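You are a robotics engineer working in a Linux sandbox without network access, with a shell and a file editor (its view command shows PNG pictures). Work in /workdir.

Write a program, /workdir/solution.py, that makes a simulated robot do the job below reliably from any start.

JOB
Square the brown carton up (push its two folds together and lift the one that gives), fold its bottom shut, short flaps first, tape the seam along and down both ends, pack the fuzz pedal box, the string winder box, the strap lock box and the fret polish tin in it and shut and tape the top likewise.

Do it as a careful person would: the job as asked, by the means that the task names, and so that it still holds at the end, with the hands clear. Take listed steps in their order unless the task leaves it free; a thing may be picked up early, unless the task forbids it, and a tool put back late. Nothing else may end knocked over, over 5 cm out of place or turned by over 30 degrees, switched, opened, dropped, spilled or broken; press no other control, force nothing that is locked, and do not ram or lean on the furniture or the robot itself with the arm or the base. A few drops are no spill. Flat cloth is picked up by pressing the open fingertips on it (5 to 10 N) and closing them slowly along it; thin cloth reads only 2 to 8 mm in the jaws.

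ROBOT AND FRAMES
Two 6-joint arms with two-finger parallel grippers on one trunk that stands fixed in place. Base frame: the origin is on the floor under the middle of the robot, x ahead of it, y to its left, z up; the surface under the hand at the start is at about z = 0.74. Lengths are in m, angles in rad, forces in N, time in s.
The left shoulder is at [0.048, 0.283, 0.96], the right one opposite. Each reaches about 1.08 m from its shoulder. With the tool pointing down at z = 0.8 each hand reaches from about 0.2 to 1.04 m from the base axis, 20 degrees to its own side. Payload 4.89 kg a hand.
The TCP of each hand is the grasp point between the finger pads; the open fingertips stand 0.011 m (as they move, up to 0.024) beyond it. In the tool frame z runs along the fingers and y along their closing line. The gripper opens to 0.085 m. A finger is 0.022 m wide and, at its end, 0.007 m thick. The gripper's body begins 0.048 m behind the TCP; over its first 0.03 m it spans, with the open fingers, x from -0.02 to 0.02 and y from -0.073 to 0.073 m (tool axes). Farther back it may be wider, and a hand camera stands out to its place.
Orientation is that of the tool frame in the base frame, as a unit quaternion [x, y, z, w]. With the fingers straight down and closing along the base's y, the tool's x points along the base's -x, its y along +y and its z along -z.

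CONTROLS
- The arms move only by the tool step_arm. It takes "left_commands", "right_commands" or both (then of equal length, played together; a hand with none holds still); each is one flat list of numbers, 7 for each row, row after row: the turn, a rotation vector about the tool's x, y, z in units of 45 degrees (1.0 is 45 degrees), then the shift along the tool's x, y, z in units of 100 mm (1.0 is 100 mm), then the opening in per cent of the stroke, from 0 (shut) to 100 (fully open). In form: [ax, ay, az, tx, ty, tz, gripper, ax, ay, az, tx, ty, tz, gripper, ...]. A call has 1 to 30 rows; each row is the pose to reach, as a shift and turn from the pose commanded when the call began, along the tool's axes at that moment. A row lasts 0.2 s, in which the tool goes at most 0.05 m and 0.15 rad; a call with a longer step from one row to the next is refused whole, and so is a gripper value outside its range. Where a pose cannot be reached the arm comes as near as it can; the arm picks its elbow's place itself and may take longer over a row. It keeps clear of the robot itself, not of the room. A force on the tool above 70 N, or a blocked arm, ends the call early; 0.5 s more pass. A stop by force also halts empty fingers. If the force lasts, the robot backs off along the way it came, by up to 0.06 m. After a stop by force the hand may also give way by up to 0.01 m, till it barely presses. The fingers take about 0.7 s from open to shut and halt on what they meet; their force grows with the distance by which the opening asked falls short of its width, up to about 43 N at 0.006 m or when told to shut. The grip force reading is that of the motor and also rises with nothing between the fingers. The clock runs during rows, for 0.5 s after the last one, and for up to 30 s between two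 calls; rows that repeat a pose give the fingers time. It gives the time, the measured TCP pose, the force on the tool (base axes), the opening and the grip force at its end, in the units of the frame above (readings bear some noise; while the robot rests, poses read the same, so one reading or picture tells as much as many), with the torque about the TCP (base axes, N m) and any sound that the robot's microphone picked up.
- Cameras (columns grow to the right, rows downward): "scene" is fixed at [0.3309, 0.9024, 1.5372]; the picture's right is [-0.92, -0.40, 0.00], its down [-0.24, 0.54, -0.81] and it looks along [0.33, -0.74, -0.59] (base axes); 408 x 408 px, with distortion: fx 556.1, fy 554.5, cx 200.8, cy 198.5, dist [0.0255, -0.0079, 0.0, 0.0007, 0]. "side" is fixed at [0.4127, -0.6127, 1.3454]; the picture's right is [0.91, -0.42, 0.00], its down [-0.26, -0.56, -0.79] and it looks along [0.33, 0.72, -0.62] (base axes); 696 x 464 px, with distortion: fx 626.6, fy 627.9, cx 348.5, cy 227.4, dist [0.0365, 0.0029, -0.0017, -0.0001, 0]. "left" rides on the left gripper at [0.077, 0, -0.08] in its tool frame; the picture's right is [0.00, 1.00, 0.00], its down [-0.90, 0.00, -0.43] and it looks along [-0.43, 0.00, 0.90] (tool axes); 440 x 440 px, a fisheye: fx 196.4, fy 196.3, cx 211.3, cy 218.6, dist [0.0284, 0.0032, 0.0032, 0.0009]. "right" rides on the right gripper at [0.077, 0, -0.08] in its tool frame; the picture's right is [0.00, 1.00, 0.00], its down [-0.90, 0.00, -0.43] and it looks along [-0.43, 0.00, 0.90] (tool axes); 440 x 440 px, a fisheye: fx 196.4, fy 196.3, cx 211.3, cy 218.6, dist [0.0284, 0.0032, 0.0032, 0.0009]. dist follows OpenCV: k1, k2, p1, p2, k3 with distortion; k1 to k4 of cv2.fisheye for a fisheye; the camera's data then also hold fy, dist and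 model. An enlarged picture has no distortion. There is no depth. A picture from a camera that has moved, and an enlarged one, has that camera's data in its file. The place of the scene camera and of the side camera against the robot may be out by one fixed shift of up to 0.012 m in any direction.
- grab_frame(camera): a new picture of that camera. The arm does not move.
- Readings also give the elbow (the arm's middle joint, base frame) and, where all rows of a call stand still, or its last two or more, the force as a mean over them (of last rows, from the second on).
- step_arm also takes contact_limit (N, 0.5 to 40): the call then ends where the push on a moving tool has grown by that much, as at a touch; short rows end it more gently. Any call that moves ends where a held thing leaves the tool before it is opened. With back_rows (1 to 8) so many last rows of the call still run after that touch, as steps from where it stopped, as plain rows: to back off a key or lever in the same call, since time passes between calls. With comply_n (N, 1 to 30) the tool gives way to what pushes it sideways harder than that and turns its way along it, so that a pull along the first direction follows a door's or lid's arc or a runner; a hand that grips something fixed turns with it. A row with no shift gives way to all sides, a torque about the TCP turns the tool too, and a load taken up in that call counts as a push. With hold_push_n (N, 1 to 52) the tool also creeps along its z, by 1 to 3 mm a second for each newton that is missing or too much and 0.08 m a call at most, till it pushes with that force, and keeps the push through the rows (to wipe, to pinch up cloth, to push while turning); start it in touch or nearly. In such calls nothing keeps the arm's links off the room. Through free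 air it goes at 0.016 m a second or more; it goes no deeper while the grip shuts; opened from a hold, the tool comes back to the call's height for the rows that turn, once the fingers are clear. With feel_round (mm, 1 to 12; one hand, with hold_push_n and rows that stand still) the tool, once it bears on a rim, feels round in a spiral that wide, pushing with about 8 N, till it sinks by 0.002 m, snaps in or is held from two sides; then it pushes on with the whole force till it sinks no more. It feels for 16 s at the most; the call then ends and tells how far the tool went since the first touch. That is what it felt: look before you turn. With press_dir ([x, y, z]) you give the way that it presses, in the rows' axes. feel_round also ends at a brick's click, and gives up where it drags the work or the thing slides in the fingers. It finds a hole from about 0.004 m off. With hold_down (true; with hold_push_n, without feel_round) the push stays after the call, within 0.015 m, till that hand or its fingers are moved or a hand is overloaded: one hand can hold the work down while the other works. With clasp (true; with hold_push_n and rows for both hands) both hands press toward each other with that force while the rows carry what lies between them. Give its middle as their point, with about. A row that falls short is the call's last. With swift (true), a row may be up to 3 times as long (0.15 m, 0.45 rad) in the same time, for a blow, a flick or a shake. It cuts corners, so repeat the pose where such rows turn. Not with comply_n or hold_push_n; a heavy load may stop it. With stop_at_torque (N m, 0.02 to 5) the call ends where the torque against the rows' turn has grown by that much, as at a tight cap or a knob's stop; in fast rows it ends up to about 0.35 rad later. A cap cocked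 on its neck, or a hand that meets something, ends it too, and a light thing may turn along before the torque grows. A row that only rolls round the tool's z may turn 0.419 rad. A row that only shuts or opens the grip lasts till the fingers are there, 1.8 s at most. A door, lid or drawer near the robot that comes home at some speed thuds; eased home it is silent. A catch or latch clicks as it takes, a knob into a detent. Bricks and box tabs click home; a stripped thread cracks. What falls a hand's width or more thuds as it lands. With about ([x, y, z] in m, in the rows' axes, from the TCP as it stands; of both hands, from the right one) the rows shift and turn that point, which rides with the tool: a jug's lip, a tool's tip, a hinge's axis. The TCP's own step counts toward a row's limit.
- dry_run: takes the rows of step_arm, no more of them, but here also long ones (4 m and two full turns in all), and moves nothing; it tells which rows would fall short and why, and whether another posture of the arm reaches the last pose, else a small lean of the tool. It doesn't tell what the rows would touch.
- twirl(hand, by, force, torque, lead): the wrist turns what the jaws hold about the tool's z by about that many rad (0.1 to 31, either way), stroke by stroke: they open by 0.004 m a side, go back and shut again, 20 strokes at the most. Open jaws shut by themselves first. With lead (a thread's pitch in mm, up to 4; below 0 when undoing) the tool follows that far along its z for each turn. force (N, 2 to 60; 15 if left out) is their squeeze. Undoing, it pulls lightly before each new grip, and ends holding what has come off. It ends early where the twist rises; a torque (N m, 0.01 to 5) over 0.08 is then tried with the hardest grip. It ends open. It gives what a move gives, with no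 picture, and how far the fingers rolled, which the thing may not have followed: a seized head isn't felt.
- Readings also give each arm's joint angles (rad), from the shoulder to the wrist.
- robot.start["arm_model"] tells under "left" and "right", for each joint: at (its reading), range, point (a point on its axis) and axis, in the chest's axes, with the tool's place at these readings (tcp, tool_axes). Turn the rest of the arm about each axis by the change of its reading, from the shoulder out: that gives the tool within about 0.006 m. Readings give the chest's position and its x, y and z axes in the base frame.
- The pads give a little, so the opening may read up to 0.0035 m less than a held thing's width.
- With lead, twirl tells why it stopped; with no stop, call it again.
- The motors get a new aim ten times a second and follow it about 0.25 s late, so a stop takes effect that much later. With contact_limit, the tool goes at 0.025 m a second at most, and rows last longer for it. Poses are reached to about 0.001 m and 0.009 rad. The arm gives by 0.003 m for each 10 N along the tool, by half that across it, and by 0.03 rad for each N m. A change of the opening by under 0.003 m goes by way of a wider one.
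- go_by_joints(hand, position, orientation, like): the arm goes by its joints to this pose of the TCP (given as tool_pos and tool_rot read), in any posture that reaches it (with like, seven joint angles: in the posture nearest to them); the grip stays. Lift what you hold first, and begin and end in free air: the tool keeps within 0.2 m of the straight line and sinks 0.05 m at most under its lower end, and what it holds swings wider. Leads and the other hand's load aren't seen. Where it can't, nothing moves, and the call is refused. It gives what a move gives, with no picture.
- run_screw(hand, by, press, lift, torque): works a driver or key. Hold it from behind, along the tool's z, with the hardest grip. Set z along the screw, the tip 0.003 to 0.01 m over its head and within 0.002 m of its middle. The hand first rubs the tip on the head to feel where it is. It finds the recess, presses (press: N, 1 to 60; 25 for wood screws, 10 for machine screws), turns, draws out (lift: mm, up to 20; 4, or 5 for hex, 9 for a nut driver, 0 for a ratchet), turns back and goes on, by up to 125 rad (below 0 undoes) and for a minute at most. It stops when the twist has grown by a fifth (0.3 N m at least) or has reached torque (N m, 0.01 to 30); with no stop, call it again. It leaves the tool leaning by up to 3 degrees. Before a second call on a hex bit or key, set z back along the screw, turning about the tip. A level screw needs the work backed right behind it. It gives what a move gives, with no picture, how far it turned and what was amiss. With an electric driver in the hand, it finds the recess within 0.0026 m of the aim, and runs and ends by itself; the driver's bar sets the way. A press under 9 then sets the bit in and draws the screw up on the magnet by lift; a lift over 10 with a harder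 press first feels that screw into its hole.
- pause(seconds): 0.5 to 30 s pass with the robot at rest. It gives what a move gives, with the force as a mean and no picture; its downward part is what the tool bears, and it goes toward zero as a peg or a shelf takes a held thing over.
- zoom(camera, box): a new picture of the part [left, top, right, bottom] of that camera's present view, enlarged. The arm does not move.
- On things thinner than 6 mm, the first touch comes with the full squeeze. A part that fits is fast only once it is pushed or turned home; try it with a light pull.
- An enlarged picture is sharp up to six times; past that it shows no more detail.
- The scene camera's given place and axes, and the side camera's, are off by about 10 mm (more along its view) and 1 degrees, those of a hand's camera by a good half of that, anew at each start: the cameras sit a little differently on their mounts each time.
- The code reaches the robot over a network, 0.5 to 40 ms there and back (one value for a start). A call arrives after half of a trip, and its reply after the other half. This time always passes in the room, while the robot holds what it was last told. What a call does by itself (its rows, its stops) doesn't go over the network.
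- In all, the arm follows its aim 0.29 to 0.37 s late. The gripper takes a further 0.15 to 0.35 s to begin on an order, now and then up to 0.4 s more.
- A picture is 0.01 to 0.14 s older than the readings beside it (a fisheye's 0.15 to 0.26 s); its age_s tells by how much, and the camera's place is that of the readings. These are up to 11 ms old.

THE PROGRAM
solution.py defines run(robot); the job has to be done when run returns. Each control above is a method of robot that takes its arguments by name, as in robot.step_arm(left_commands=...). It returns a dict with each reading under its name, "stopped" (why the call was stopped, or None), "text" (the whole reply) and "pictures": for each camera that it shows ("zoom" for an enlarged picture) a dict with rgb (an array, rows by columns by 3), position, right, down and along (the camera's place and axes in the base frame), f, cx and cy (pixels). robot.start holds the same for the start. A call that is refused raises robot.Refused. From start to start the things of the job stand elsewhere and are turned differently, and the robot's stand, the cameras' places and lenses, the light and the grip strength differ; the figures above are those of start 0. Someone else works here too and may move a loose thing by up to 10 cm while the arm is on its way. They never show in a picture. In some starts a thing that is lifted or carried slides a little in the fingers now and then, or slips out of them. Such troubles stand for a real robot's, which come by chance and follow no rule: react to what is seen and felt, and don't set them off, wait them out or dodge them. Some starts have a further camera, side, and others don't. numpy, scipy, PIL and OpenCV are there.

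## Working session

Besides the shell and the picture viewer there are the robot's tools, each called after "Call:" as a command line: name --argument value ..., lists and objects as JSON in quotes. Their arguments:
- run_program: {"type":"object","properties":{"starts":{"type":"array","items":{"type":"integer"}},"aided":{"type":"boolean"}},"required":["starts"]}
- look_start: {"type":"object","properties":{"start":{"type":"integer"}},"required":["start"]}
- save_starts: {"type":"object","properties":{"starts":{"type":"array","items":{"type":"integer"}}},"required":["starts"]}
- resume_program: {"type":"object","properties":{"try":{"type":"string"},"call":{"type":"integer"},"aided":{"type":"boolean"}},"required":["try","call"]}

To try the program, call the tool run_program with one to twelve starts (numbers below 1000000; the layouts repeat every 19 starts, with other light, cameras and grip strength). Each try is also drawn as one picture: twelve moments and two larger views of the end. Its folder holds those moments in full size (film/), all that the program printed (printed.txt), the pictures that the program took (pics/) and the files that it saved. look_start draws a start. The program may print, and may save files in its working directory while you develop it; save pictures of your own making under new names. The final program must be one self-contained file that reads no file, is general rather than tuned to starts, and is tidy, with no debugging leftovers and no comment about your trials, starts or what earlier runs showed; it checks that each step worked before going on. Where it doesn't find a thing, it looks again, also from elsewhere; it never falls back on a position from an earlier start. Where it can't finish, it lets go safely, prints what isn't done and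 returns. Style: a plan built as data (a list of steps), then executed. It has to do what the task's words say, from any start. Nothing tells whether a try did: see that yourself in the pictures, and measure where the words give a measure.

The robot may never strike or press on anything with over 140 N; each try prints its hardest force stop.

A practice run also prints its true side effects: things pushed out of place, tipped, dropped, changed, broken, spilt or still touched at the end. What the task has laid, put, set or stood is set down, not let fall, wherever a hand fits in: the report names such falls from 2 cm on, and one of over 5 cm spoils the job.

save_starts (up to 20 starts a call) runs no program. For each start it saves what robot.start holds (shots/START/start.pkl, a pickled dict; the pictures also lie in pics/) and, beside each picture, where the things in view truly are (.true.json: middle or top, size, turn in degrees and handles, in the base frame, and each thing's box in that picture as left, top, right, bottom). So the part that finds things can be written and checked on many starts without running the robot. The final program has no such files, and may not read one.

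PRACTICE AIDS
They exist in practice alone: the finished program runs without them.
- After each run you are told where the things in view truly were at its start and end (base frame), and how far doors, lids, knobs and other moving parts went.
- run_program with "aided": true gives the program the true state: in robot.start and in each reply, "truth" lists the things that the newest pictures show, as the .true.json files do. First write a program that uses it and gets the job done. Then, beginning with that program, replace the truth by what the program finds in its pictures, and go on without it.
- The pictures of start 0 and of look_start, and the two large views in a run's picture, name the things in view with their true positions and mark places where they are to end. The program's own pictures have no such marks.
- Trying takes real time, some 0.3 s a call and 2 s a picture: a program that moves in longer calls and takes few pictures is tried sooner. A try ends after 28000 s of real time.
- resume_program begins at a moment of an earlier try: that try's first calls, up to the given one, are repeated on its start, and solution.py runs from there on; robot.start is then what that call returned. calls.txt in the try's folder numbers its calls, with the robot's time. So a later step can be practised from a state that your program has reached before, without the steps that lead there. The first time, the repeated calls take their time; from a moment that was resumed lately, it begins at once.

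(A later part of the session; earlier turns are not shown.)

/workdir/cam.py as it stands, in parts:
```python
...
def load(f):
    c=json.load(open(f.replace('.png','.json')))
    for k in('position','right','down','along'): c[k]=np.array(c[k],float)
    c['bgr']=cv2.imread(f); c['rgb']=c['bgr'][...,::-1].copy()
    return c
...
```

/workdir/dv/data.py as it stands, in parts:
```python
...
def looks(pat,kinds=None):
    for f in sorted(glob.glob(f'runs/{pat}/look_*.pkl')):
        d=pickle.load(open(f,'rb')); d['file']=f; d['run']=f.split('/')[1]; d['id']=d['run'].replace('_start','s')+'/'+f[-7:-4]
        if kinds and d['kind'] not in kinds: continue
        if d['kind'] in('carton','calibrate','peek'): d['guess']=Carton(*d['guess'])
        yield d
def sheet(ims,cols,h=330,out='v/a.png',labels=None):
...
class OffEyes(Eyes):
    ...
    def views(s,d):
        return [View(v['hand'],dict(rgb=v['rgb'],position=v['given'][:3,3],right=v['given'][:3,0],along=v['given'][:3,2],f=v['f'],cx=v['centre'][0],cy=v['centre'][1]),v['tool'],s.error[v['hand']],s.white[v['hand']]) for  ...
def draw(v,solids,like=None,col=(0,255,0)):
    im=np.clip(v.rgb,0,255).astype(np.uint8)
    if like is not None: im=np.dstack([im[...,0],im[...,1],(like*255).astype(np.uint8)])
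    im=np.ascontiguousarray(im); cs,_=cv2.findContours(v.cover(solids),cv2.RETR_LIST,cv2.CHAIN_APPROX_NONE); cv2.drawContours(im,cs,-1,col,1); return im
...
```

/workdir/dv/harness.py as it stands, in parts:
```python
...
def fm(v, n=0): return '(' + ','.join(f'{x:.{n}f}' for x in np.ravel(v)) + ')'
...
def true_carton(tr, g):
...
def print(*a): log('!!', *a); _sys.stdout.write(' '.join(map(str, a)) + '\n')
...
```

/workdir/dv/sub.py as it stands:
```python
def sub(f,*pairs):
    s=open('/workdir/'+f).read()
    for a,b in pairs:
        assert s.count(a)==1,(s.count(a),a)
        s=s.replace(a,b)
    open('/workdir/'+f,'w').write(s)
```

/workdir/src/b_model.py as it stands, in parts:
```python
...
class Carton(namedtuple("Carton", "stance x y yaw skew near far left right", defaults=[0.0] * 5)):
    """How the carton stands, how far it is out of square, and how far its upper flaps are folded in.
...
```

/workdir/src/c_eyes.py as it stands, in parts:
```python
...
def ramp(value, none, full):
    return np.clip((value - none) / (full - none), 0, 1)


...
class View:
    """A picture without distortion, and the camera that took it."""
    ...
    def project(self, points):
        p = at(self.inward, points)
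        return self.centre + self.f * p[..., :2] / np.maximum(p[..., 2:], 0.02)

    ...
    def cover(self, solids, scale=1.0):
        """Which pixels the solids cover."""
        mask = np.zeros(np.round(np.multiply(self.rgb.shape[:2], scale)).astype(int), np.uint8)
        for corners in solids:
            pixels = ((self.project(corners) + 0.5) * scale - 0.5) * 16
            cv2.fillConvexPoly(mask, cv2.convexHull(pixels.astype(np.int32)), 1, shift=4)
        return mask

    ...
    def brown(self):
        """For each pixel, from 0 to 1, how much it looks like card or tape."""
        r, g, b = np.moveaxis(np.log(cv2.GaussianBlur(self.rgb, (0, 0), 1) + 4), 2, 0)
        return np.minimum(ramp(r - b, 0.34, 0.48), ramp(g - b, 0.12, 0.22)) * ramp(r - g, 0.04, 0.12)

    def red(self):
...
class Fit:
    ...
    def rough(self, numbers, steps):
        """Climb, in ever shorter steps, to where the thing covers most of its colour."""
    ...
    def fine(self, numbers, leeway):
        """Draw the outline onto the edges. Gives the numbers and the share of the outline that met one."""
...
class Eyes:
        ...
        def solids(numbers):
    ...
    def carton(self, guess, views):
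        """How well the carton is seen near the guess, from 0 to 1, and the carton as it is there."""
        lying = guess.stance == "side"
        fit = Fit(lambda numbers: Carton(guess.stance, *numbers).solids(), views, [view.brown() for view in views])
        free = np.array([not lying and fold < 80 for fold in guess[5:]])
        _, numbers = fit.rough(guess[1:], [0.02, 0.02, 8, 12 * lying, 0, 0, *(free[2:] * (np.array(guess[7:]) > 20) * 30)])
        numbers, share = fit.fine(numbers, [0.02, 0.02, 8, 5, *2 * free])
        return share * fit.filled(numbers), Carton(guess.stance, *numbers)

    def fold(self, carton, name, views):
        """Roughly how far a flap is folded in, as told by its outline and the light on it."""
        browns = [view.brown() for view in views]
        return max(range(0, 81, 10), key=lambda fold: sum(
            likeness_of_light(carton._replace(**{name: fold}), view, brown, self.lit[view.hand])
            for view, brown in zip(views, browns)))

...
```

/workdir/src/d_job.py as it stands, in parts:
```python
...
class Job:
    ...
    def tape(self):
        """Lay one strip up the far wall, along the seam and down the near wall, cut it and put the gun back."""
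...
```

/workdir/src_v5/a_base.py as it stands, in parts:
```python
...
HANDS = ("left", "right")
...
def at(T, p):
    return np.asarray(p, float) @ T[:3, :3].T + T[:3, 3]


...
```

```bash
cd /workdir && grep -h "SEEN 0" runs/073_start1250/log.txt | cut -c1-150 | sed -n 14,26p; cat > /tmp/b.py <<'E'
exec(open('/workdir/dv/data.py').read())
ims=[];lab=[]
for pat,ids in (('073_start1250',(287,316,318)),('073_start579',(290,292,324))):
    for d in looks(pat,['carton']):
        n=int(d['id'][-3:])
        if not any(0<=n-i<=2 for i in ids): continue
        e=OffEyes(d); v=e.views(d)[0]; sh,c=e.carton(d['guess'],[v])
        ims+= [draw(v,c.solids()), (v.brown()*255).astype(np.uint8)]; lab+=[d['id'],'%.2f'%sh]
print(lab); sheet(ims[:12],4,h=330,labels=lab)
E
python3 /tmp/b.py
```

```text
   SEEN 0.52 bottom 629,-173 y-0.4 s0.5 f(-18,-5,1,-1)  err(-8.0,+0.7) y+0.2 s+2.8 true f(0,0,0,-1) rms0.5 tilt90 
   SEEN 0.53 bottom 628,-174 y-0.7 s3.5 f(-18,-4,1,-1)  err(-9.2,+0.8) y-0.4 s+5.4 true f(0,0,0,-1) rms0.5 tilt90 
   SEEN 0.53 bottom 629,-174 y-0.7 s2.6 f(-20,-3,2,-0)  err(-7.9,+1.0) y-0.4 s+4.6 true f(-0,0,0,-1) rms0.5 tilt90 
   SEEN 0.43 bottom 621,-173 y-1.5 s9.8 f(-20,-7,2,-0)  err(-15.5,+1.7) y-0.6 s+12.0 true f(-0,0,0,-1) rms0.5 tilt90 
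   SEEN 0.55 bottom 633,-173 y-1.1 s-1.0 f(-26,-0,3,-2)  err(-2.9,+1.3) y-0.2 s+1.2 true f(-0,0,0,-1) rms0.5 tilt90 
   SEEN 0.50 bottom 628,-176 y0.4 s1.6 f(-31,-3,0,-1)  err(-7.2,+0.8) y-0.2 s+3.4 true f(-0,0,-1,-1) rms0.5 tilt90 
   SEEN 0.31 bottom 586,-176 y0.6 s4.6 f(-36,-1,-14,-2)  err(-49.3,+0.8) y-0.1 s+6.4 true f(-0,0,-1,-1) rms0.5 tilt90 
   SEEN 0.64 bottom 629,-175 y0.1 s-0.1 f(-26,-1,2,-2)  err(-5.6,+2.4) y-0.4 s+1.8 true f(-0,0,-1,-1) rms0.5 tilt90 
   SEEN 0.55 bottom 634,-177 y0.2 s-2.1 f(-24,1,1,-0)  err(-0.8,+0.1) y-0.4 s-0.3 true f(-0,0,-1,-1) rms0.5 tilt90 
   SEEN 0.58 bottom 634,-176 y-0.4 s-2.3 f(-21,1,1,-0)  err(-0.8,+0.4) y-0.4 s+0.2 true f(-0,0,-1,-1) rms0.4 tilt90 
   SEEN 0.54 bottom 635,-171 y-0.9 s-2.3 f(-20,1,1,-0)  err(-0.5,+0.3) y-0.6 s-0.3 true f(-0,0,-1,-1) rms0.5 tilt90 
   SEEN 0.55 bottom 680,-194 y-23.1 s-2.3 f(-21,0,-1,1)  err(-0.9,-0.2) y-0.3 s-0.2 true f(-0,0,-1,-0) rms0.5 tilt90 
   SEEN 0.61 bottom 685,-196 y-22.5 s-2.4 f(-16,61,-1,1)  err(-1.1,-0.3) y-0.5 s-0.4 true f(-0,62,-1,-0) rms0.7 tilt90 
['073s1250/288', '0.43', '073s1250/317', '0.31', '073s1250/319', '0.64', '073s579/291', '0.48', '073s579/293', '0.37', '073s579/325', '0.52']
```

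View /workdir/v/a.png

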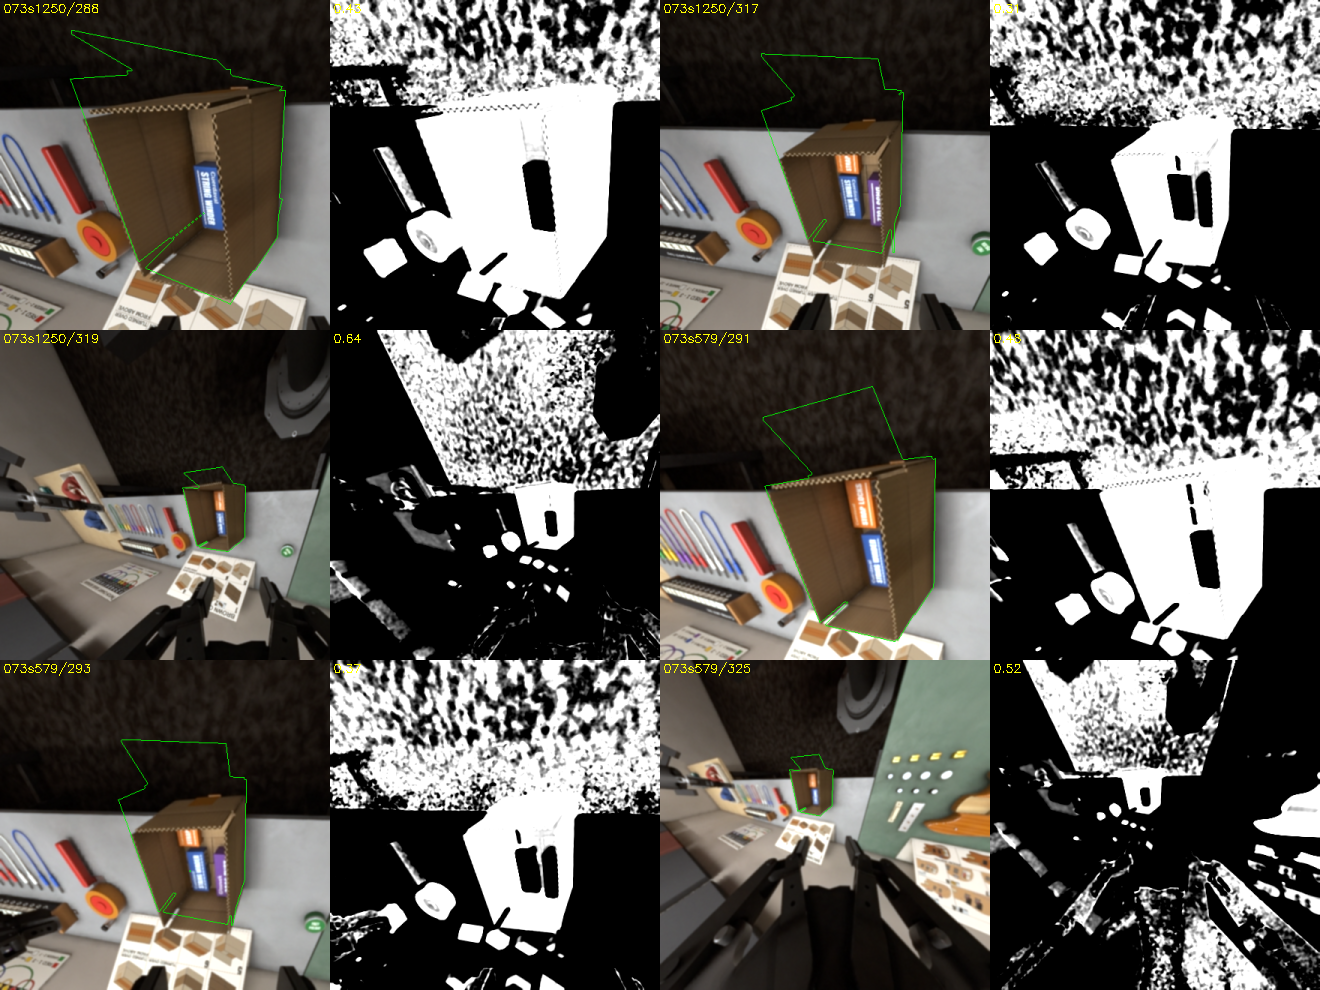

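```bash
cd /workdir && grep -n "def true_carton" -A22 dv/harness.py | head -50; grep -n "def seen_carton" -A16 dv/harness.py; python3 - <<'E'
import pickle
d=pickle.load(open('/workdir/runs/073_start1250/look_288.pkl','rb')); print(d.keys(), d['lit'])
E
```

```text
46:def true_carton(tr, g):
47-    walls = [t['centre'] for n, t in tr.items() if n == 'brown carton' or n.endswith(' wall')]
48-    flaps = [t for n, t in tr.items() if n.endswith(' flap')]
49-    if not walls: return None
50-    names = list(HINGE)
51-    def pts(c): return np.array([c.wall(n)[:3, 3] for n in names] + [at(c.wall(n), [0, 0, e * HINGE[n]]) for e in (1, -1) for n in names])
52-    P = np.array(walls + [t['pivot'] for t in flaps]); best = None
53-    for dyaw, dx, dy in [(0, 0, 0)] + list(product((-25, 0, 25), (-.04, .04), (-.04, .04))):
54-        c = g._replace(yaw=g.yaw + dyaw, x=g.x + dx, y=g.y + dy)
55-        for _ in range(3):
56-            D = np.linalg.norm(pts(c)[None] - P[:, None], axis=2); D[:len(walls), 4:] = 9; D[len(walls):, :4] = 9; k = D.argmin(1)
57-            mk = lambda v: g._replace(x=v[0], y=v[1], yaw=v[2], skew=v[3])
58-            r = _lsq(lambda v: np.r_[(pts(mk(v))[k] - P).ravel(), (v[3] - g.skew) * 1e-5], [c.x, c.y, c.yaw, c.skew], x_scale=[.01, .01, 5, 5]); c = mk(r.x)
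59-        if best is None or r.cost < best[0]: best = (r.cost, c, k)
60-        if r.cost < 2e-5: break
61-    cost, c, k = best; low = {}
62-    for t, j in zip(flaps, k[len(walls):]):
63-        if j < 8: c = c._replace(**{names[j - 4]: t['now']})
64-        else: low[names[j - 8][0]] = t['now']
65-    true_carton.note = f'rms{np.sqrt(2*cost/len(P))*1000:.1f} tilt{tr["brown carton"]["tilt"] if "brown carton" in tr else "?"} low{low}'
66-    return c
67-def true_gun(tr):
68-    t = tr.get('red tape gun')
92:def seen_carton(job, share, c, kind='carton'):
93-    tr = keep(job, kind, guess=job.carton, seen=c); t = true_carton(tr, c); m = ''
94-    if t: m = f' err({(c.x-t.x)*1e3:+.1f},{(c.y-t.y)*1e3:+.1f}) y{c.yaw-t.yaw:+.1f} s{c.skew-t.skew:+.1f} true f{fm(t[5:])} {true_carton.note[:14]}'
95-    log(f'   SEEN {share:.2f}', fc(c), m)
96-def seen_bench(job):
97-    job.arms.robot.truths.append(job.arms.robot.start.get('truth')); tr = keep(job, 'bench')
98-    log('   SEEN bench', job.edge, job.carton and fc(job.carton), 'gun', dT(job.gun, true_gun(tr)), *[i.name[:5] + dT(job.items.get(i.name) and job.items[i.name].pose, true_item(tr, i), 180) for i in ITEMS])
99-def seen_gun(job, G): log('   SEEN gun', dT(G, true_gun(keep(job, 'gun', guess=job.gun))))
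100-def seen_item(job, i, T, kind='item'):
101-    tr = keep(job, kind, guess=job.items[i.name].pose, item=i); t = tr.get(i.name)
102-    log('   SEEN', kind, i.name[:6], 'ON SIDE' if T and T.size[1] < T.size[2] else '', dT(T and T.pose, true_item(tr, i), 180), f"z{t['centre'][2]} t{t['tilt']}" if t else '')
103-_carry_out = carry_out
104-def carry_out(job, *entry):
105-    k = _PLAN.index(entry); spy = job.arms.robot
106-    log(f'== {k} {entry[0]} ({_time.time()-T0:.0f} s)')
107-    _carry_out(job, *entry)
108-    if k in PEEK:
dict_keys(['guess', 'seen', 'kind', 'truth', 'views', 'mount', 'error', 'white', 'lit', 'carton']) {'left': np.float32(144.07687), 'right': np.float32(141.39078)}
```

```bash
cd /workdir && cat > /tmp/fl.py <<'E'
exec(open('/workdir/dv/data.py').read())
for run in sorted(glob.glob('runs/073_*')+glob.glob('runs/069_*')+glob.glob('runs/063_*')):
    run=run.split('/')[1]; acc={h:dict(fl=[],flb=[],rim=[],all=[]) for h in HANDS}
    for k,d in enumerate(looks(run,['carton'])):
        if k%2==0 or d['guess'].stance=='side': continue
        t=true_carton(d['truth'],Carton(*d['seen']))
        if not t: continue
        e=OffEyes(d)
        for v in e.views(d):
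            m=v.cover(t.solids()); r=cv2.GaussianBlur(v.rgb,(0,0),1)[...,0]; br=v.brown()
            inner=cv2.erode(m,np.ones((7,7))); rim=(inner>0)&(cv2.erode(m,np.ones((25,25)))==0)
            P=np.array([(x,y,0) for x in np.arange(.3,.7,.01) for y in np.arange(-1.2,-.3,.01)]); px=v.project(P)
            ok=((px>3)&(px<np.array(v.rgb.shape[1::-1])-3)).all(1)&(at(v.inward,P)[:,2]>0.05); q=px[ok].astype(int)
            q=q[(cv2.dilate(m,np.ones((15,15)))[q[:,1],q[:,0]]==0)&(r[q[:,1],q[:,0]]<70)]
            a=acc[v.hand]; a['fl']+=list(r[q[:,1],q[:,0]]); a['flb']+=list(br[q[:,1],q[:,0]]); a['rim']+=list(r[rim&(br>.5)][::7]); a['all']+=list(r[(inner>0)&(br>.5)][::23])
    o=[]
    for h in HANDS:
        a=acc[h]; pc=lambda x,p: fm(np.percentile(x,p)) if len(x)>50 else '-'
        o.append('floor %s br%.2f rim %s all %s'%(pc(a['fl'],[50,90,98]),np.mean(a['flb']) if len(a['flb']) else 0,pc(a['rim'],[1,5,20]),pc(a['all'],[1,5,20])))
    print(run[4:],' | '.join(o),flush=True)
E
time python3 /tmp/fl.py
```

```text
start381 floor (24,33,38) br0.26 rim (43,54,68) all (48,58,69) | floor - br0.00 rim (51,61,73) all (58,68,76)
start383 floor (29,38,45) br0.14 rim (34,56,75) all (27,61,77) | floor - br0.00 rim (48,64,80) all (30,68,84)
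start384 floor (21,30,36) br0.31 rim (33,51,66) all (24,53,67) | floor - br0.00 rim (42,55,67) all (22,58,70)
start386 floor (23,33,39) br0.04 rim (39,51,65) all (34,54,66) | floor - br0.00 rim (52,64,76) all (30,68,80)
start387 floor (18,27,35) br0.05 rim (29,44,58) all (21,48,62) | floor - br0.00 rim (34,56,71) all (19,62,75)
start390 floor (21,30,38) br0.34 rim (35,52,71) all (17,50,68) | floor - br0.00 rim (15,63,79) all (17,71,85)
start392 floor (28,38,43) br0.07 rim (44,60,78) all (29,62,77) | floor - br0.00 rim (33,59,72) all (22,64,76)
start393 floor (25,34,39) br0.01 rim (35,51,66) all (28,53,66) | floor - br0.00 rim (45,58,70) all (23,60,74)
start394 floor - br0.00 rim - all - | floor - br0.00 rim - all -
start397 floor (27,37,44) br0.07 rim (39,58,74) all (27,59,75) | floor (26,39,53) br0.17 rim (44,64,79) all (27,69,82)
start570 floor (24,34,39) br0.29 rim (39,55,69) all (25,55,68) | floor - br0.00 rim (39,57,70) all (22,62,74)
start572 floor (28,36,42) br0.09 rim (40,53,68) all (29,55,69) | floor - br0.00 rim (19,57,72) all (24,65,76)
start575 floor (26,35,41) br0.25 rim (35,52,69) all (34,58,71) | floor - br0.00 rim (43,61,76) all (43,69,80)
start578 floor (25,34,40) br0.25 rim (38,50,67) all (26,52,66) | floor - br0.00 rim (30,58,70) all (21,63,75)
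start579 floor (28,37,43) br1.00 rim (45,64,76) all (27,62,74) | floor - br0.00 rim (37,62,76) all (30,70,82)
start580 floor (21,30,36) br0.08 rim (30,50,65) all (25,52,65) | floor - br0.00 rim (39,55,66) all (23,56,70)
start581 floor (25,35,41) br0.14 rim (38,54,72) all (35,59,73) | floor - br0.00 rim (54,66,78) all (50,70,82)
start583 floor (22,30,36) br0.15 rim (39,52,64) all (43,55,64) | floor - br0.00 rim (43,52,62) all (49,55,64)
start584 floor (24,33,39) br0.20 rim (34,49,63) all (33,54,64) | floor - br0.00 rim (46,56,67) all (42,60,73)
start585 floor (21,29,36) br0.03 rim (31,47,62) all (23,49,63) | floor - br0.00 rim (30,62,76) all (24,66,81)
start586 floor (25,34,40) br0.06 rim (40,54,69) all (40,59,71) | floor - br0.00 rim (48,61,72) all (46,65,74)
start588 floor (26,35,40) br0.02 rim (36,53,68) all (27,56,69) | floor - br0.00 rim (50,63,75) all (23,64,78)
start1208 floor (25,34,40) br0.13 rim (39,53,69) all (26,55,69) | floor - br0.00 rim (43,62,76) all (27,66,81)
start1226 floor (22,31,37) br0.00 rim (33,51,67) all (29,54,68) | floor - br0.00 rim (29,60,72) all (19,64,76)
start1231 floor (23,33,38) br0.22 rim (32,52,68) all (23,54,69) | floor - br0.00 rim (37,58,69) all (24,61,73)
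start1234 floor (25,34,40) br0.10 rim (29,50,68) all (25,54,68) | floor - br0.00 rim (38,53,63) all (20,56,66)
start1235 floor (22,30,36) br0.22 rim (35,48,63) all (23,50,63) | floor - br0.00 rim (51,66,80) all (25,70,84)
start1236 floor (23,31,37) br0.01 rim (24,43,58) all (20,47,59) | floor - br0.00 rim (44,62,74) all (26,65,78)
start1237 floor (31,40,46) br0.09 rim (42,58,76) all (32,62,77) | floor - br0.00 rim (19,55,71) all (24,63,76)
start1241 floor (19,28,35) br0.40 rim (35,52,66) all (34,55,67) | floor - br0.00 rim (44,57,69) all (41,61,73)
start1249 floor (27,35,41) br0.09 rim (30,50,67) all (34,58,71) | floor (29,33,48) br0.02 rim (41,53,64) all (40,57,66)
start1250 floor (22,31,36) br0.55 rim (32,51,64) all (26,53,66) | floor - br0.00 rim (38,56,68) all (21,58,70)
start1258 floor (23,34,42) br0.26 rim (38,53,70) all (26,54,69) | floor - br0.00 rim (36,59,74) all (24,64,78)
start579 floor (31,41,47) br0.58 rim (46,64,78) all (41,66,78) | floor (29,36,41) br0.10 rim (49,66,80) all (45,71,83)
real	0m28.051s
user	0m23.535s
sys	0m1.476s
```

```bash
cd /workdir && cat > /tmp/cmp.py <<'E'
exec(open('/workdir/dv/data.py').read())
cv2.setNumThreads(1)
old=View.brown
def mk(a,b):
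    def f(self):
        return old(self)*ramp(cv2.GaussianBlur(self.rgb,(0,0),1)[...,0],a,b)
    return f
V={'old':old,'34-48':mk(34,48),'38-52':mk(38,52)}
out=[]
runs=sorted(glob.glob('runs/073_*')+glob.glob('runs/069_*'))[int(sys.argv[1])::2]
for run in runs:
    run=run.split('/')[1]
    if run=='069_start579': continue
    for k,d in enumerate(looks(run,['carton'])):
        t=true_carton(d['truth'],Carton(*d['seen']))
        if not t: continue
        e=OffEyes(d); vs=e.views(d); g=d['guess']; row=dict(id=d['id'],n=len(vs),st=g.stance,t=tuple(t))
        for name,f in V.items():
            View.brown=f; sh,c=e.carton(g,vs); folds=[]
            if g.near==61 or g.far==61 or g.left==52:
                for nm in (('left','right') if g.left==52 else ('near',) if g.near==61 else ('far',)): folds.append((nm,e.fold(c,nm,vs),getattr(t,nm)))
            row[name]=(sh,tuple(c),folds)
        out.append(row)
pickle.dump(out,open('/tmp/cmp%s.pkl'%sys.argv[1],'wb'))
E
export OMP_NUM_THREADS=1; (time python3 /tmp/cmp.py 0) 2>&1 | tail -4 & OMP_NUM_THREADS=1 python3 /tmp/cmp.py 1; wait; ls -la /tmp/cmp?.pkl
```

```text
real	4m49.350s
user	4m42.720s
sys	0m0.505s
-rw-r--r-- 1 agent agent 190831 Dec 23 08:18 /tmp/cmp0.pkl
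-rw-r--r-- 1 agent agent 216009 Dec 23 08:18 /tmp/cmp1.pkl
```

```bash
cd /workdir && cat > /tmp/cmpr.py <<'E'
import pickle,numpy as np,collections
np.set_printoptions(precision=2,suppress=True,linewidth=200)
R=pickle.load(open('/tmp/cmp0.pkl','rb'))+pickle.load(open('/tmp/cmp1.pkl','rb')); print(len(R))
names=[k for k in R[0] if k not in('id','n','st','t')]
for nm in names:
    print('==',nm)
    for grp in (('side',2),('flaps',2),('flaps',1),('end',2),('bottom',2),('bottom',1)):
        rows=[r for r in R if (r['st'],r['n'])==grp]
        E=np.array([[abs(r[nm][1][1]-r['t'][1])*1e3,abs(r[nm][1][2]-r['t'][2])*1e3,abs(r[nm][1][3]-r['t'][3]),abs(r[nm][1][4]-r['t'][4]),abs(r[nm][1][5]-r['t'][5])] for r in rows]); S=np.array([r[nm][0] for r in rows])
        print(grp,len(rows),'mean',E.mean(0),'max',E.max(0),'share',np.percentile(S,[0,5,50]))
    c=collections.Counter((f[0],f[1],int(round(f[2]/20)*20)) for r in R for f in r[nm][2]); print(sorted(c.items()))
for r in R:
    c=r[names[1]][1]; t=r['t']
    if abs(c[1]-t[1])>.003 or abs(c[2]-t[2])>.003 or r[names[1]][0]<.56: print(r['id'],r['st'],r['n'],*['%.2f %s'%(r[n][0],(np.subtract(r[n][1][1:6],t[1:6])*[1e3,1e3,1,1,1]).round(1)) for n in names])
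E
python3 /tmp/cmpr.py
```

```text
555
== old
('side', 2) 70 mean [0.93 0.63 0.28 0.23 0.  ] max [2.53 1.63 0.98 0.71 0.1 ] share [0.7  0.75 0.83]
('flaps', 2) 115 mean [0.59 0.79 0.34 0.24 0.49] max [1.81 2.07 1.15 0.65 1.52] share [0.64 0.7  0.76]
('flaps', 1) 23 mean [0.65 0.57 0.35 0.24 0.1 ] max [1.66 1.23 1.12 0.78 0.2 ] share [0.64 0.66 0.7 ]
('end', 2) 23 mean [0.43 0.62 0.34 0.08 0.  ] max [1.07 1.55 0.85 0.27 0.03] share [0.74 0.75 0.8 ]
('bottom', 2) 143 mean [0.57 0.61 0.37 0.28 2.48] max [ 3.4   1.63  0.94  1.68 40.19] share [0.42 0.61 0.76]
('bottom', 1) 181 mean [2.55 1.13 0.42 0.85 5.65] max [79.1   4.84  1.5  11.98 52.44] share [0.31 0.52 0.74]
[(('far', 0, 0), 2), (('far', 10, 0), 1), (('far', 60, 60), 46), (('left', 60, 60), 46), (('near', 60, 60), 45), (('near', 80, 80), 1), (('right', 60, 40), 46)]
== 34-48
('side', 2) 70 mean [0.89 0.62 0.26 0.23 0.  ] max [2.45 1.63 0.94 0.65 0.1 ] share [0.7  0.81 0.88]
('flaps', 2) 115 mean [0.59 0.8  0.34 0.26 0.52] max [1.83 2.02 1.16 0.64 2.21] share [0.58 0.67 0.74]
('flaps', 1) 23 mean [0.66 0.58 0.35 0.26 0.1 ] max [1.66 1.23 1.11 0.8  0.2 ] share [0.64 0.67 0.7 ]
('end', 2) 23 mean [0.43 0.61 0.33 0.08 0.06] max [1.08 1.54 0.81 0.3  0.3 ] share [0.76 0.78 0.82]
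('bottom', 2) 143 mean [0.59 0.61 0.37 0.29 2.71] max [ 3.49  1.76  0.96  2.67 58.15] share [0.44 0.63 0.75]
('bottom', 1) 181 mean [0.83 1.11 0.41 0.38 2.42] max [ 7.5   4.21  1.2   2.96 25.96] share [0.58 0.7  0.78]
[(('far', 0, 0), 2), (('far', 10, 0), 1), (('far', 60, 60), 46), (('left', 60, 60), 46), (('near', 60, 60), 45), (('near', 80, 80), 1), (('right', 60, 40), 46)]
== 38-52
('side', 2) 70 mean [0.89 0.62 0.26 0.23 0.  ] max [2.44 1.63 0.94 0.65 0.1 ] share [0.71 0.81 0.88]
('flaps', 2) 115 mean [0.59 0.8  0.34 0.26 0.53] max [1.84 2.02 1.16 0.65 2.21] share [0.57 0.65 0.74]
('flaps', 1) 23 mean [0.66 0.58 0.35 0.25 0.1 ] max [1.66 1.23 1.1  0.8  0.2 ] share [0.64 0.67 0.7 ]
('end', 2) 23 mean [0.43 0.61 0.32 0.08 0.05] max [1.05 1.53 0.78 0.3  0.31] share [0.76 0.77 0.82]
('bottom', 2) 143 mean [0.58 0.6  0.37 0.29 2.55] max [ 3.29  1.84  1.03  2.76 46.16] share [0.43 0.62 0.74]
('bottom', 1) 181 mean [0.83 1.1  0.41 0.39 2.42] max [ 6.88  4.62  1.14  2.71 25.96] share [0.58 0.69 0.77]
[(('far', 0, 0), 2), (('far', 10, 0), 1), (('far', 60, 60), 46), (('left', 60, 60), 46), (('near', 60, 60), 45), (('near', 80, 80), 1), (('right', 60, 40), 46)]
073s1249/316 bottom 2 0.43 [ 0.4 -1.6  0.  -0.7 -0.5] 0.44 [ 0.4 -1.4 -0.1 -0.8 -0.4] 0.43 [ 0.4 -1.4 -0.  -0.8 -0.4]
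073s579/213 bottom 1 0.73 [-1.9  3.4  0.  -0.5 -0.2] 0.80 [-6.1  3.2  0.8  1.9  3.2] 0.81 [-2.8  3.1  0.6  0.1  0.5]
073s579/293 bottom 1 0.37 [-36.8   2.3   1.1   8.  -48. ] 0.64 [ -3.    2.8   0.6  -0.2 -24.8] 0.64 [ -3.1   2.8   0.6  -0.3 -24.8]
073s579/295 bottom 1 0.57 [ -4.5   4.8   0.8  -0.9 -34.1] 0.78 [-7.5  3.9 -0.   3.   4.1] 0.74 [-4.3  3.9  0.1  0.3  1.2]
073s579/325 bottom 1 0.52 [ -7.1   4.6   0.4   2.3 -33.2] 0.74 [-2.5  4.2  0.6 -0.  -0.2] 0.77 [-6.9  4.6  0.3  2.7  3.3]
073s579/336 bottom 2 0.42 [  1.    0.2   0.3   1.7 -26. ] 0.46 [  2.2  -0.1   0.2   2.7 -17.2] 0.45 [  2.3  -0.1   0.2   2.8 -17.3]
073s579/339 bottom 2 0.46 [ -3.3   1.3   0.3  -1.3 -23.6] 0.46 [ -3.3   1.3   0.3  -1.3 -23.6] 0.46 [ -3.3   1.3   0.3  -1.3 -23.6]
073s579/342 bottom 2 0.62 [-3.4  1.5  0.2 -0.7  0.6] 0.64 [-3.5  1.8  0.  -0.9  0.8] 0.65 [-3.3  1.8 -0.1 -0.8  0.7]
```

```bash
cd /workdir && python3 - <<'E'
exec(open('/workdir/dv/sub.py').read())
sub('src/c_eyes.py',('''        """For each pixel, from 0 to 1, how much it looks like card or tape."""
''','''        """For each pixel, from 0 to 1, how much it looks like card or tape. The floor is brown too, but darker."""
'''),('''        return np.minimum(ramp(r - b, 0.34, 0.48), ramp(g - b, 0.12, 0.22)) * ramp(r - g, 0.04, 0.12)
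''','''        hue = np.minimum(ramp(r - b, 0.34, 0.48), ramp(g - b, 0.12, 0.22)) * ramp(r - g, 0.04, 0.12)
        return hue * ramp(np.exp(r), 40, 54)
'''))
import pickle,numpy as np
R=pickle.load(open('/tmp/cmp0.pkl','rb'))+pickle.load(open('/tmp/cmp1.pkl','rb'))
for r in R:
    c=r['34-48'][1]; t=r['t']
    if max(abs(np.subtract(c[5:],t[5:])))>12: print(r['id'],r['st'],r['n'],'%.2f'%r['34-48'][0],np.round(r['old'][1][5:]),np.round(c[5:]),np.round(t[5:]))
E
cat > /tmp/b.py <<'E'
exec(open('/workdir/dv/data.py').read())
ims=[];lab=[]
for pat,ids in (('073_start1249',(316,)),('073_start579',(336,339))):
    for d in looks(pat,['carton']):
        if int(d['id'][-3:]) not in ids: continue
        e=OffEyes(d); vs=e.views(d); sh,c=e.carton(d['guess'],vs)
        for v in vs: ims+= [draw(v,c.solids()), (v.brown()*255).astype(np.uint8)]; lab+=[d['id'],'%.2f'%sh]
print(lab); sheet(ims[:12],4,h=330,labels=lab)
E
python3 /tmp/b.py; awk '/== 23 /,/== 27 /' runs/073_start1249/log.txt | grep -E "SEEN|==|fold |!!" | cut -c1-150
```

```text
069s581/337 bottom 2 0.77 [27. 61. -0.  1.] [27. 61. -0.  1.] [63. 62. -1.  0.]
073s1231/299 bottom 2 0.60 [12.  1. -0.  1.] [13.  1. -0.  0.] [ 0.  0. -1. -1.]
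073s1231/308 bottom 2 0.62 [12. 61. -1. -0.] [13. 61. -1. -0.] [ 0. 62. -1. -1.]
073s1249/304 bottom 2 0.65 [ -1. -24.  -1.   0.] [ -1. -24.  -1.   0.] [ 0.  0. -1. -1.]
073s1249/313 bottom 2 0.60 [ 1. 61. -0.  0.] [ 2. 61. -0.  0.] [ 0.  2. -1. -1.]
073s1249/316 bottom 2 0.44 [-1. 61. -1.  1.] [-0. 61. -1.  0.] [ 0.  2. -1. -1.]
073s1249/319 bottom 2 0.71 [-1. 61.  1. -1.] [-1. 61.  1. -1.] [ 0.  2. -1. -1.]
073s1249/337 bottom 2 0.72 [60. 59. -1. -0.] [ 4. 59. -1. -0.] [62. 62. -1. -1.]
069s585/316 bottom 2 0.73 [23. 61. -2.  1.] [22. 61. -2.  1.] [63. 61. -1. -1.]
073s1250/290 bottom 1 0.64 [-26.  -0.   3.  -2.] [-16.   0.   2.  -2.] [-0.  0.  0. -1.]
073s1250/317 bottom 1 0.65 [-36.  -1. -14.  -2.] [-14.   0.   2.  -2.] [-0.  0. -1. -1.]
073s1250/406 bottom 2 0.77 [60. 61. -1.  1.] [60. 61. -1.  1.] [79. 62. -1. -0.]
073s579/293 bottom 1 0.64 [-48.   2.  -5.  -2.] [-25.  -0.  -1.  -1.] [ 0. -0. -1. -1.]
073s579/323 bottom 1 0.58 [-52. -35.  -3.  -1.] [-26.  -0.  -1.  -1.] [ 0. -0. -1. -1.]
073s579/336 bottom 2 0.46 [-26.   2.  -1.   1.] [-17.   1.  -1.   2.] [ 0. -0. -1. -1.]
073s579/339 bottom 2 0.46 [-23. -39.  -2.   1.] [-23. -39.  -2.   1.] [ 0. -0. -1. -1.]
['073s1249/316', '0.44', '073s1249/316', '0.44', '073s579/336', '0.46', '073s579/336', '0.46', '073s579/339', '0.46', '073s579/339', '0.46']
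== 23 turn the carton for taping its top (1285 s)
   SEEN 0.66 bottom 834,-150 y-12.7 s-1.6 f(-1,-24,-1,0)  err(+0.8,-0.4) y+0.2 s+0.1 true f(0,0,-1,-1) rms0.4 tilt90 
== 24 fold the far short flap of the top (1320 s)
   SEEN 0.58 bottom 752,-130 y-14.8 s-1.8 f(1,61,-0,0)  err(+0.4,-0.3) y-0.0 s-0.6 true f(0,2,-1,-1) rms0.5 tilt90 
   SEEN 0.43 bottom 752,-132 y-14.8 s-1.9 f(-1,61,-1,1)  err(+0.4,-1.6) y+0.0 s-0.7 true f(0,2,-1,-1) rms0.5 tilt90 
   SEEN 0.72 bottom 752,-131 y-14.7 s-1.1 f(-1,61,1,-1)  err(+0.8,-1.2) y+0.1 s+0.0 true f(0,2,-1,-1) rms0.5 tilt90 
      fold far 10
   SEEN 0.74 bottom 756,-131 y-14.1 s-1.7 f(-1,61,-1,-0)  err(+0.2,+0.0) y+0.2 s-0.3 true f(0,62,-1,-1) rms0.4 tilt90 
      fold far 60
== 25 fold the near short flap of the top (1413 s)
   SEEN 0.78 bottom 753,-130 y-14.5 s-1.8 f(60,59,-1,-0)  err(+0.7,-0.2) y+0.3 s-0.2 true f(62,62,-1,-1) rms0.3 tilt90 
      fold near 60
== 26 fold the long flaps of the top (1452 s)
   SEEN 0.75 bottom 753,-130 y-14.5 s-1.8 f(88,88,52,44)  err(+0.5,-0.0) y+0.3 s-0.6 true f(88,88,52,43) rms0.4 tilt90 
      fold [60, 60]
== 27 take the tape gun for the top (1538 s)
```

View /workdir/v/a.png

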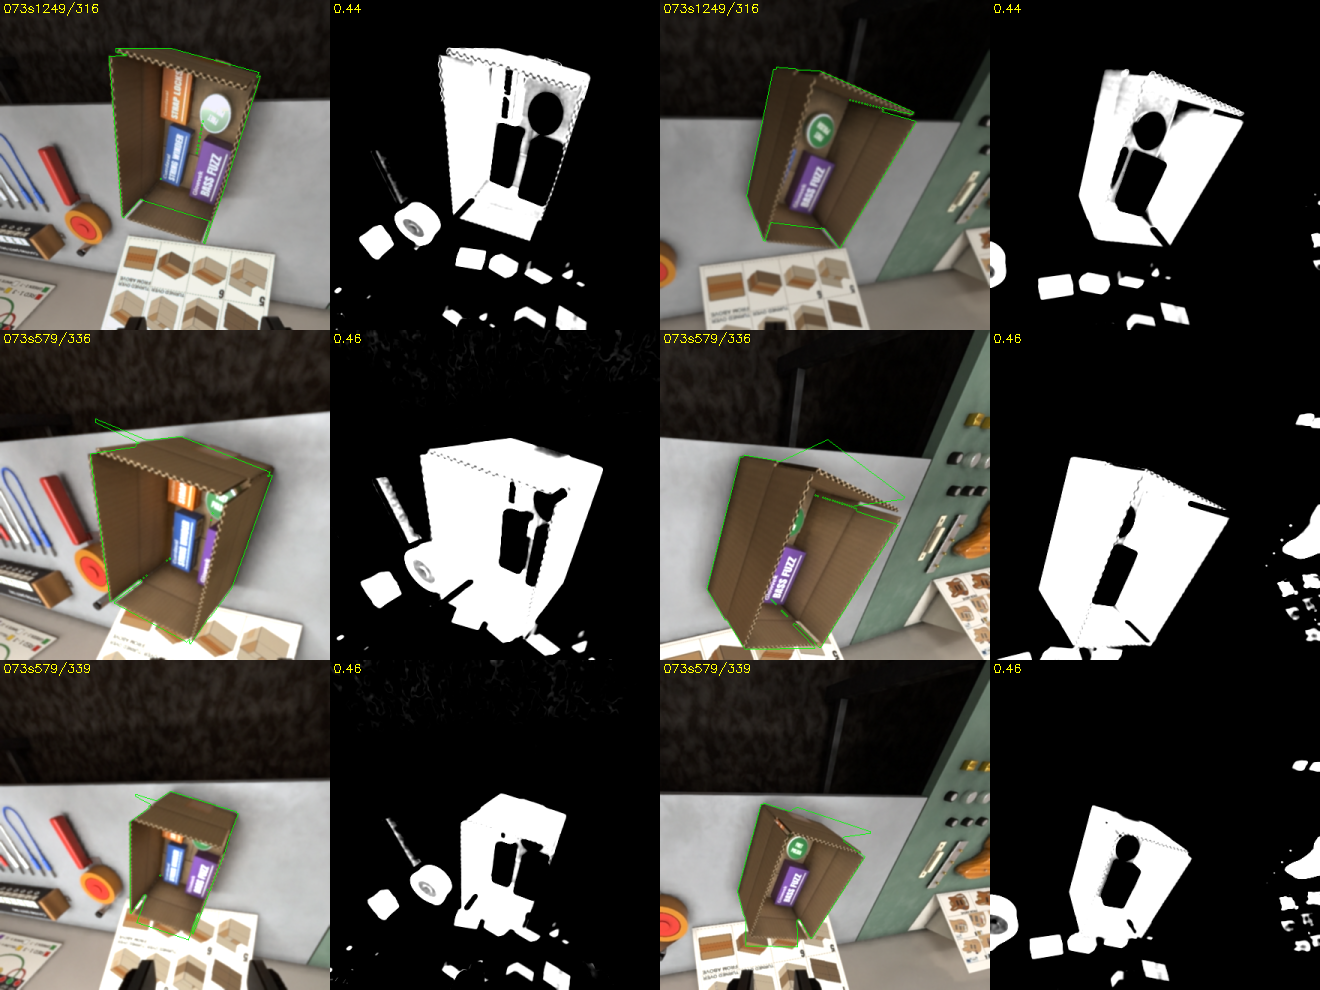

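```bash
cd /workdir && python3 - <<'E'
exec(open('/workdir/dv/sub.py').read())
sub('src/c_eyes.py',('''        """How well the carton is seen near the guess, from 0 to 1, and the carton as it is there."""
        lying = guess.stance == "side"
''','''        """How well the carton is seen near the guess, from 0 to 1, and the carton as it is there.

        Of the flaps' angles, only those of long flaps that stand ajar are sought.
        """
'''),('''        free = np.array([not lying and fold < 80 for fold in guess[5:]])
        _, numbers = fit.rough(guess[1:], [0.02, 0.02, 8, 12 * lying, 0, 0, *(free[2:] * (np.array(guess[7:]) > 20) * 30)])
        numbers, share = fit.fine(numbers, [0.02, 0.02, 8, 5, *2 * free])
''','''        ajar = np.array([0, 0, 20 < guess.left < 80, 20 < guess.right < 80])
        _, numbers = fit.rough(guess[1:], [0.02, 0.02, 8, 12 * (guess.stance == "side"), *30 * ajar])
        numbers, share = fit.fine(numbers, [0.02, 0.02, 8, 5, *2 * ajar])
'''))
s=open('/tmp/cmp.py').read()
s=s.replace("V={'old':old,'34-48':mk(34,48),'38-52':mk(38,52)}","V={'new':old}").replace("g=d['guess'];","g=d['guess']; g=g._replace(**{n:(0 if getattr(g,n)<20 else 61 if n in('near','far') and getattr(g,n)<80 else getattr(g,n)) for n in('near','far','left','right')});").replace("if g.near==61 or g.far==61 or g.left==52:","if (g.near==61 or g.far==61 or g.left==52) and (d['guess'].near==61 or d['guess'].far==61 or g.left==52):").replace('/tmp/cmp%s','/tmp/cmq%s')
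open('/tmp/cmq.py','w').write(s)
s=open('/tmp/cmpr.py').read().replace('cmp0','cmq0').replace('cmp1','cmq1').replace('names[1]','names[0]')
s+='''
T=np.array([r['t'][5:] for r in R if r['st']!='side']); print('true unfolded range',[ (T[T[:,k]<20,k].min(),T[T[:,k]<20,k].max()) for k in range(4)])
'''
open('/tmp/cmqr.py','w').write(s)
E
export OMP_NUM_THREADS=1; python3 /tmp/cmq.py 0 & python3 /tmp/cmq.py 1; wait; python3 /tmp/cmqr.py
```

```text
555
== new
('side', 2) 70 mean [0.89 0.62 0.26 0.23 0.  ] max [2.44 1.63 0.94 0.65 0.1 ] share [0.7  0.81 0.88]
('flaps', 2) 115 mean [0.56 0.81 0.34 0.24 0.17] max [1.56 2.12 1.22 0.74 1.4 ] share [0.57 0.64 0.74]
('flaps', 1) 23 mean [0.66 0.58 0.35 0.26 0.1 ] max [1.66 1.23 1.11 0.8  0.2 ] share [0.64 0.67 0.7 ]
('end', 2) 23 mean [0.43 0.6  0.32 0.08 0.08] max [1.06 1.55 0.8  0.23 0.3 ] share [0.76 0.78 0.82]
('bottom', 2) 143 mean [0.55 0.68 0.37 0.29 0.65] max [ 3.07  1.97  0.91  1.16 18.3 ] share [0.44 0.64 0.72]
('bottom', 1) 181 mean [0.78 1.22 0.41 0.46 0.19] max [2.82 3.89 1.1  1.74 1.5 ] share [0.65 0.69 0.77]
[(('far', 0, 0), 2), (('far', 10, 0), 1), (('far', 60, 60), 46), (('left', 60, 60), 46), (('near', 60, 60), 45), (('near', 80, 80), 1), (('right', 60, 40), 46)]
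073s1249/316 bottom 2 0.44 [ 0.2 -0.9 -0.2 -1.   0. ]
073s579/295 bottom 1 0.74 [-2.7  3.7  0.1 -0.3 -0.2]
073s579/325 bottom 1 0.74 [-2.7  3.9  0.4 -0.1 -0.2]
073s579/339 bottom 2 0.53 [-2.1  1.7  0.2 -0.3 -0.2]
073s579/342 bottom 2 0.64 [-3.1  2.  -0.1 -1.2 -0.2]
true unfolded range [(np.float64(-1.5), np.float64(0.4)), (np.float64(-0.1), np.float64(1.5)), (np.float64(-1.5), np.float64(1.5)), (np.float64(-1.5), np.float64(1.5))]
```

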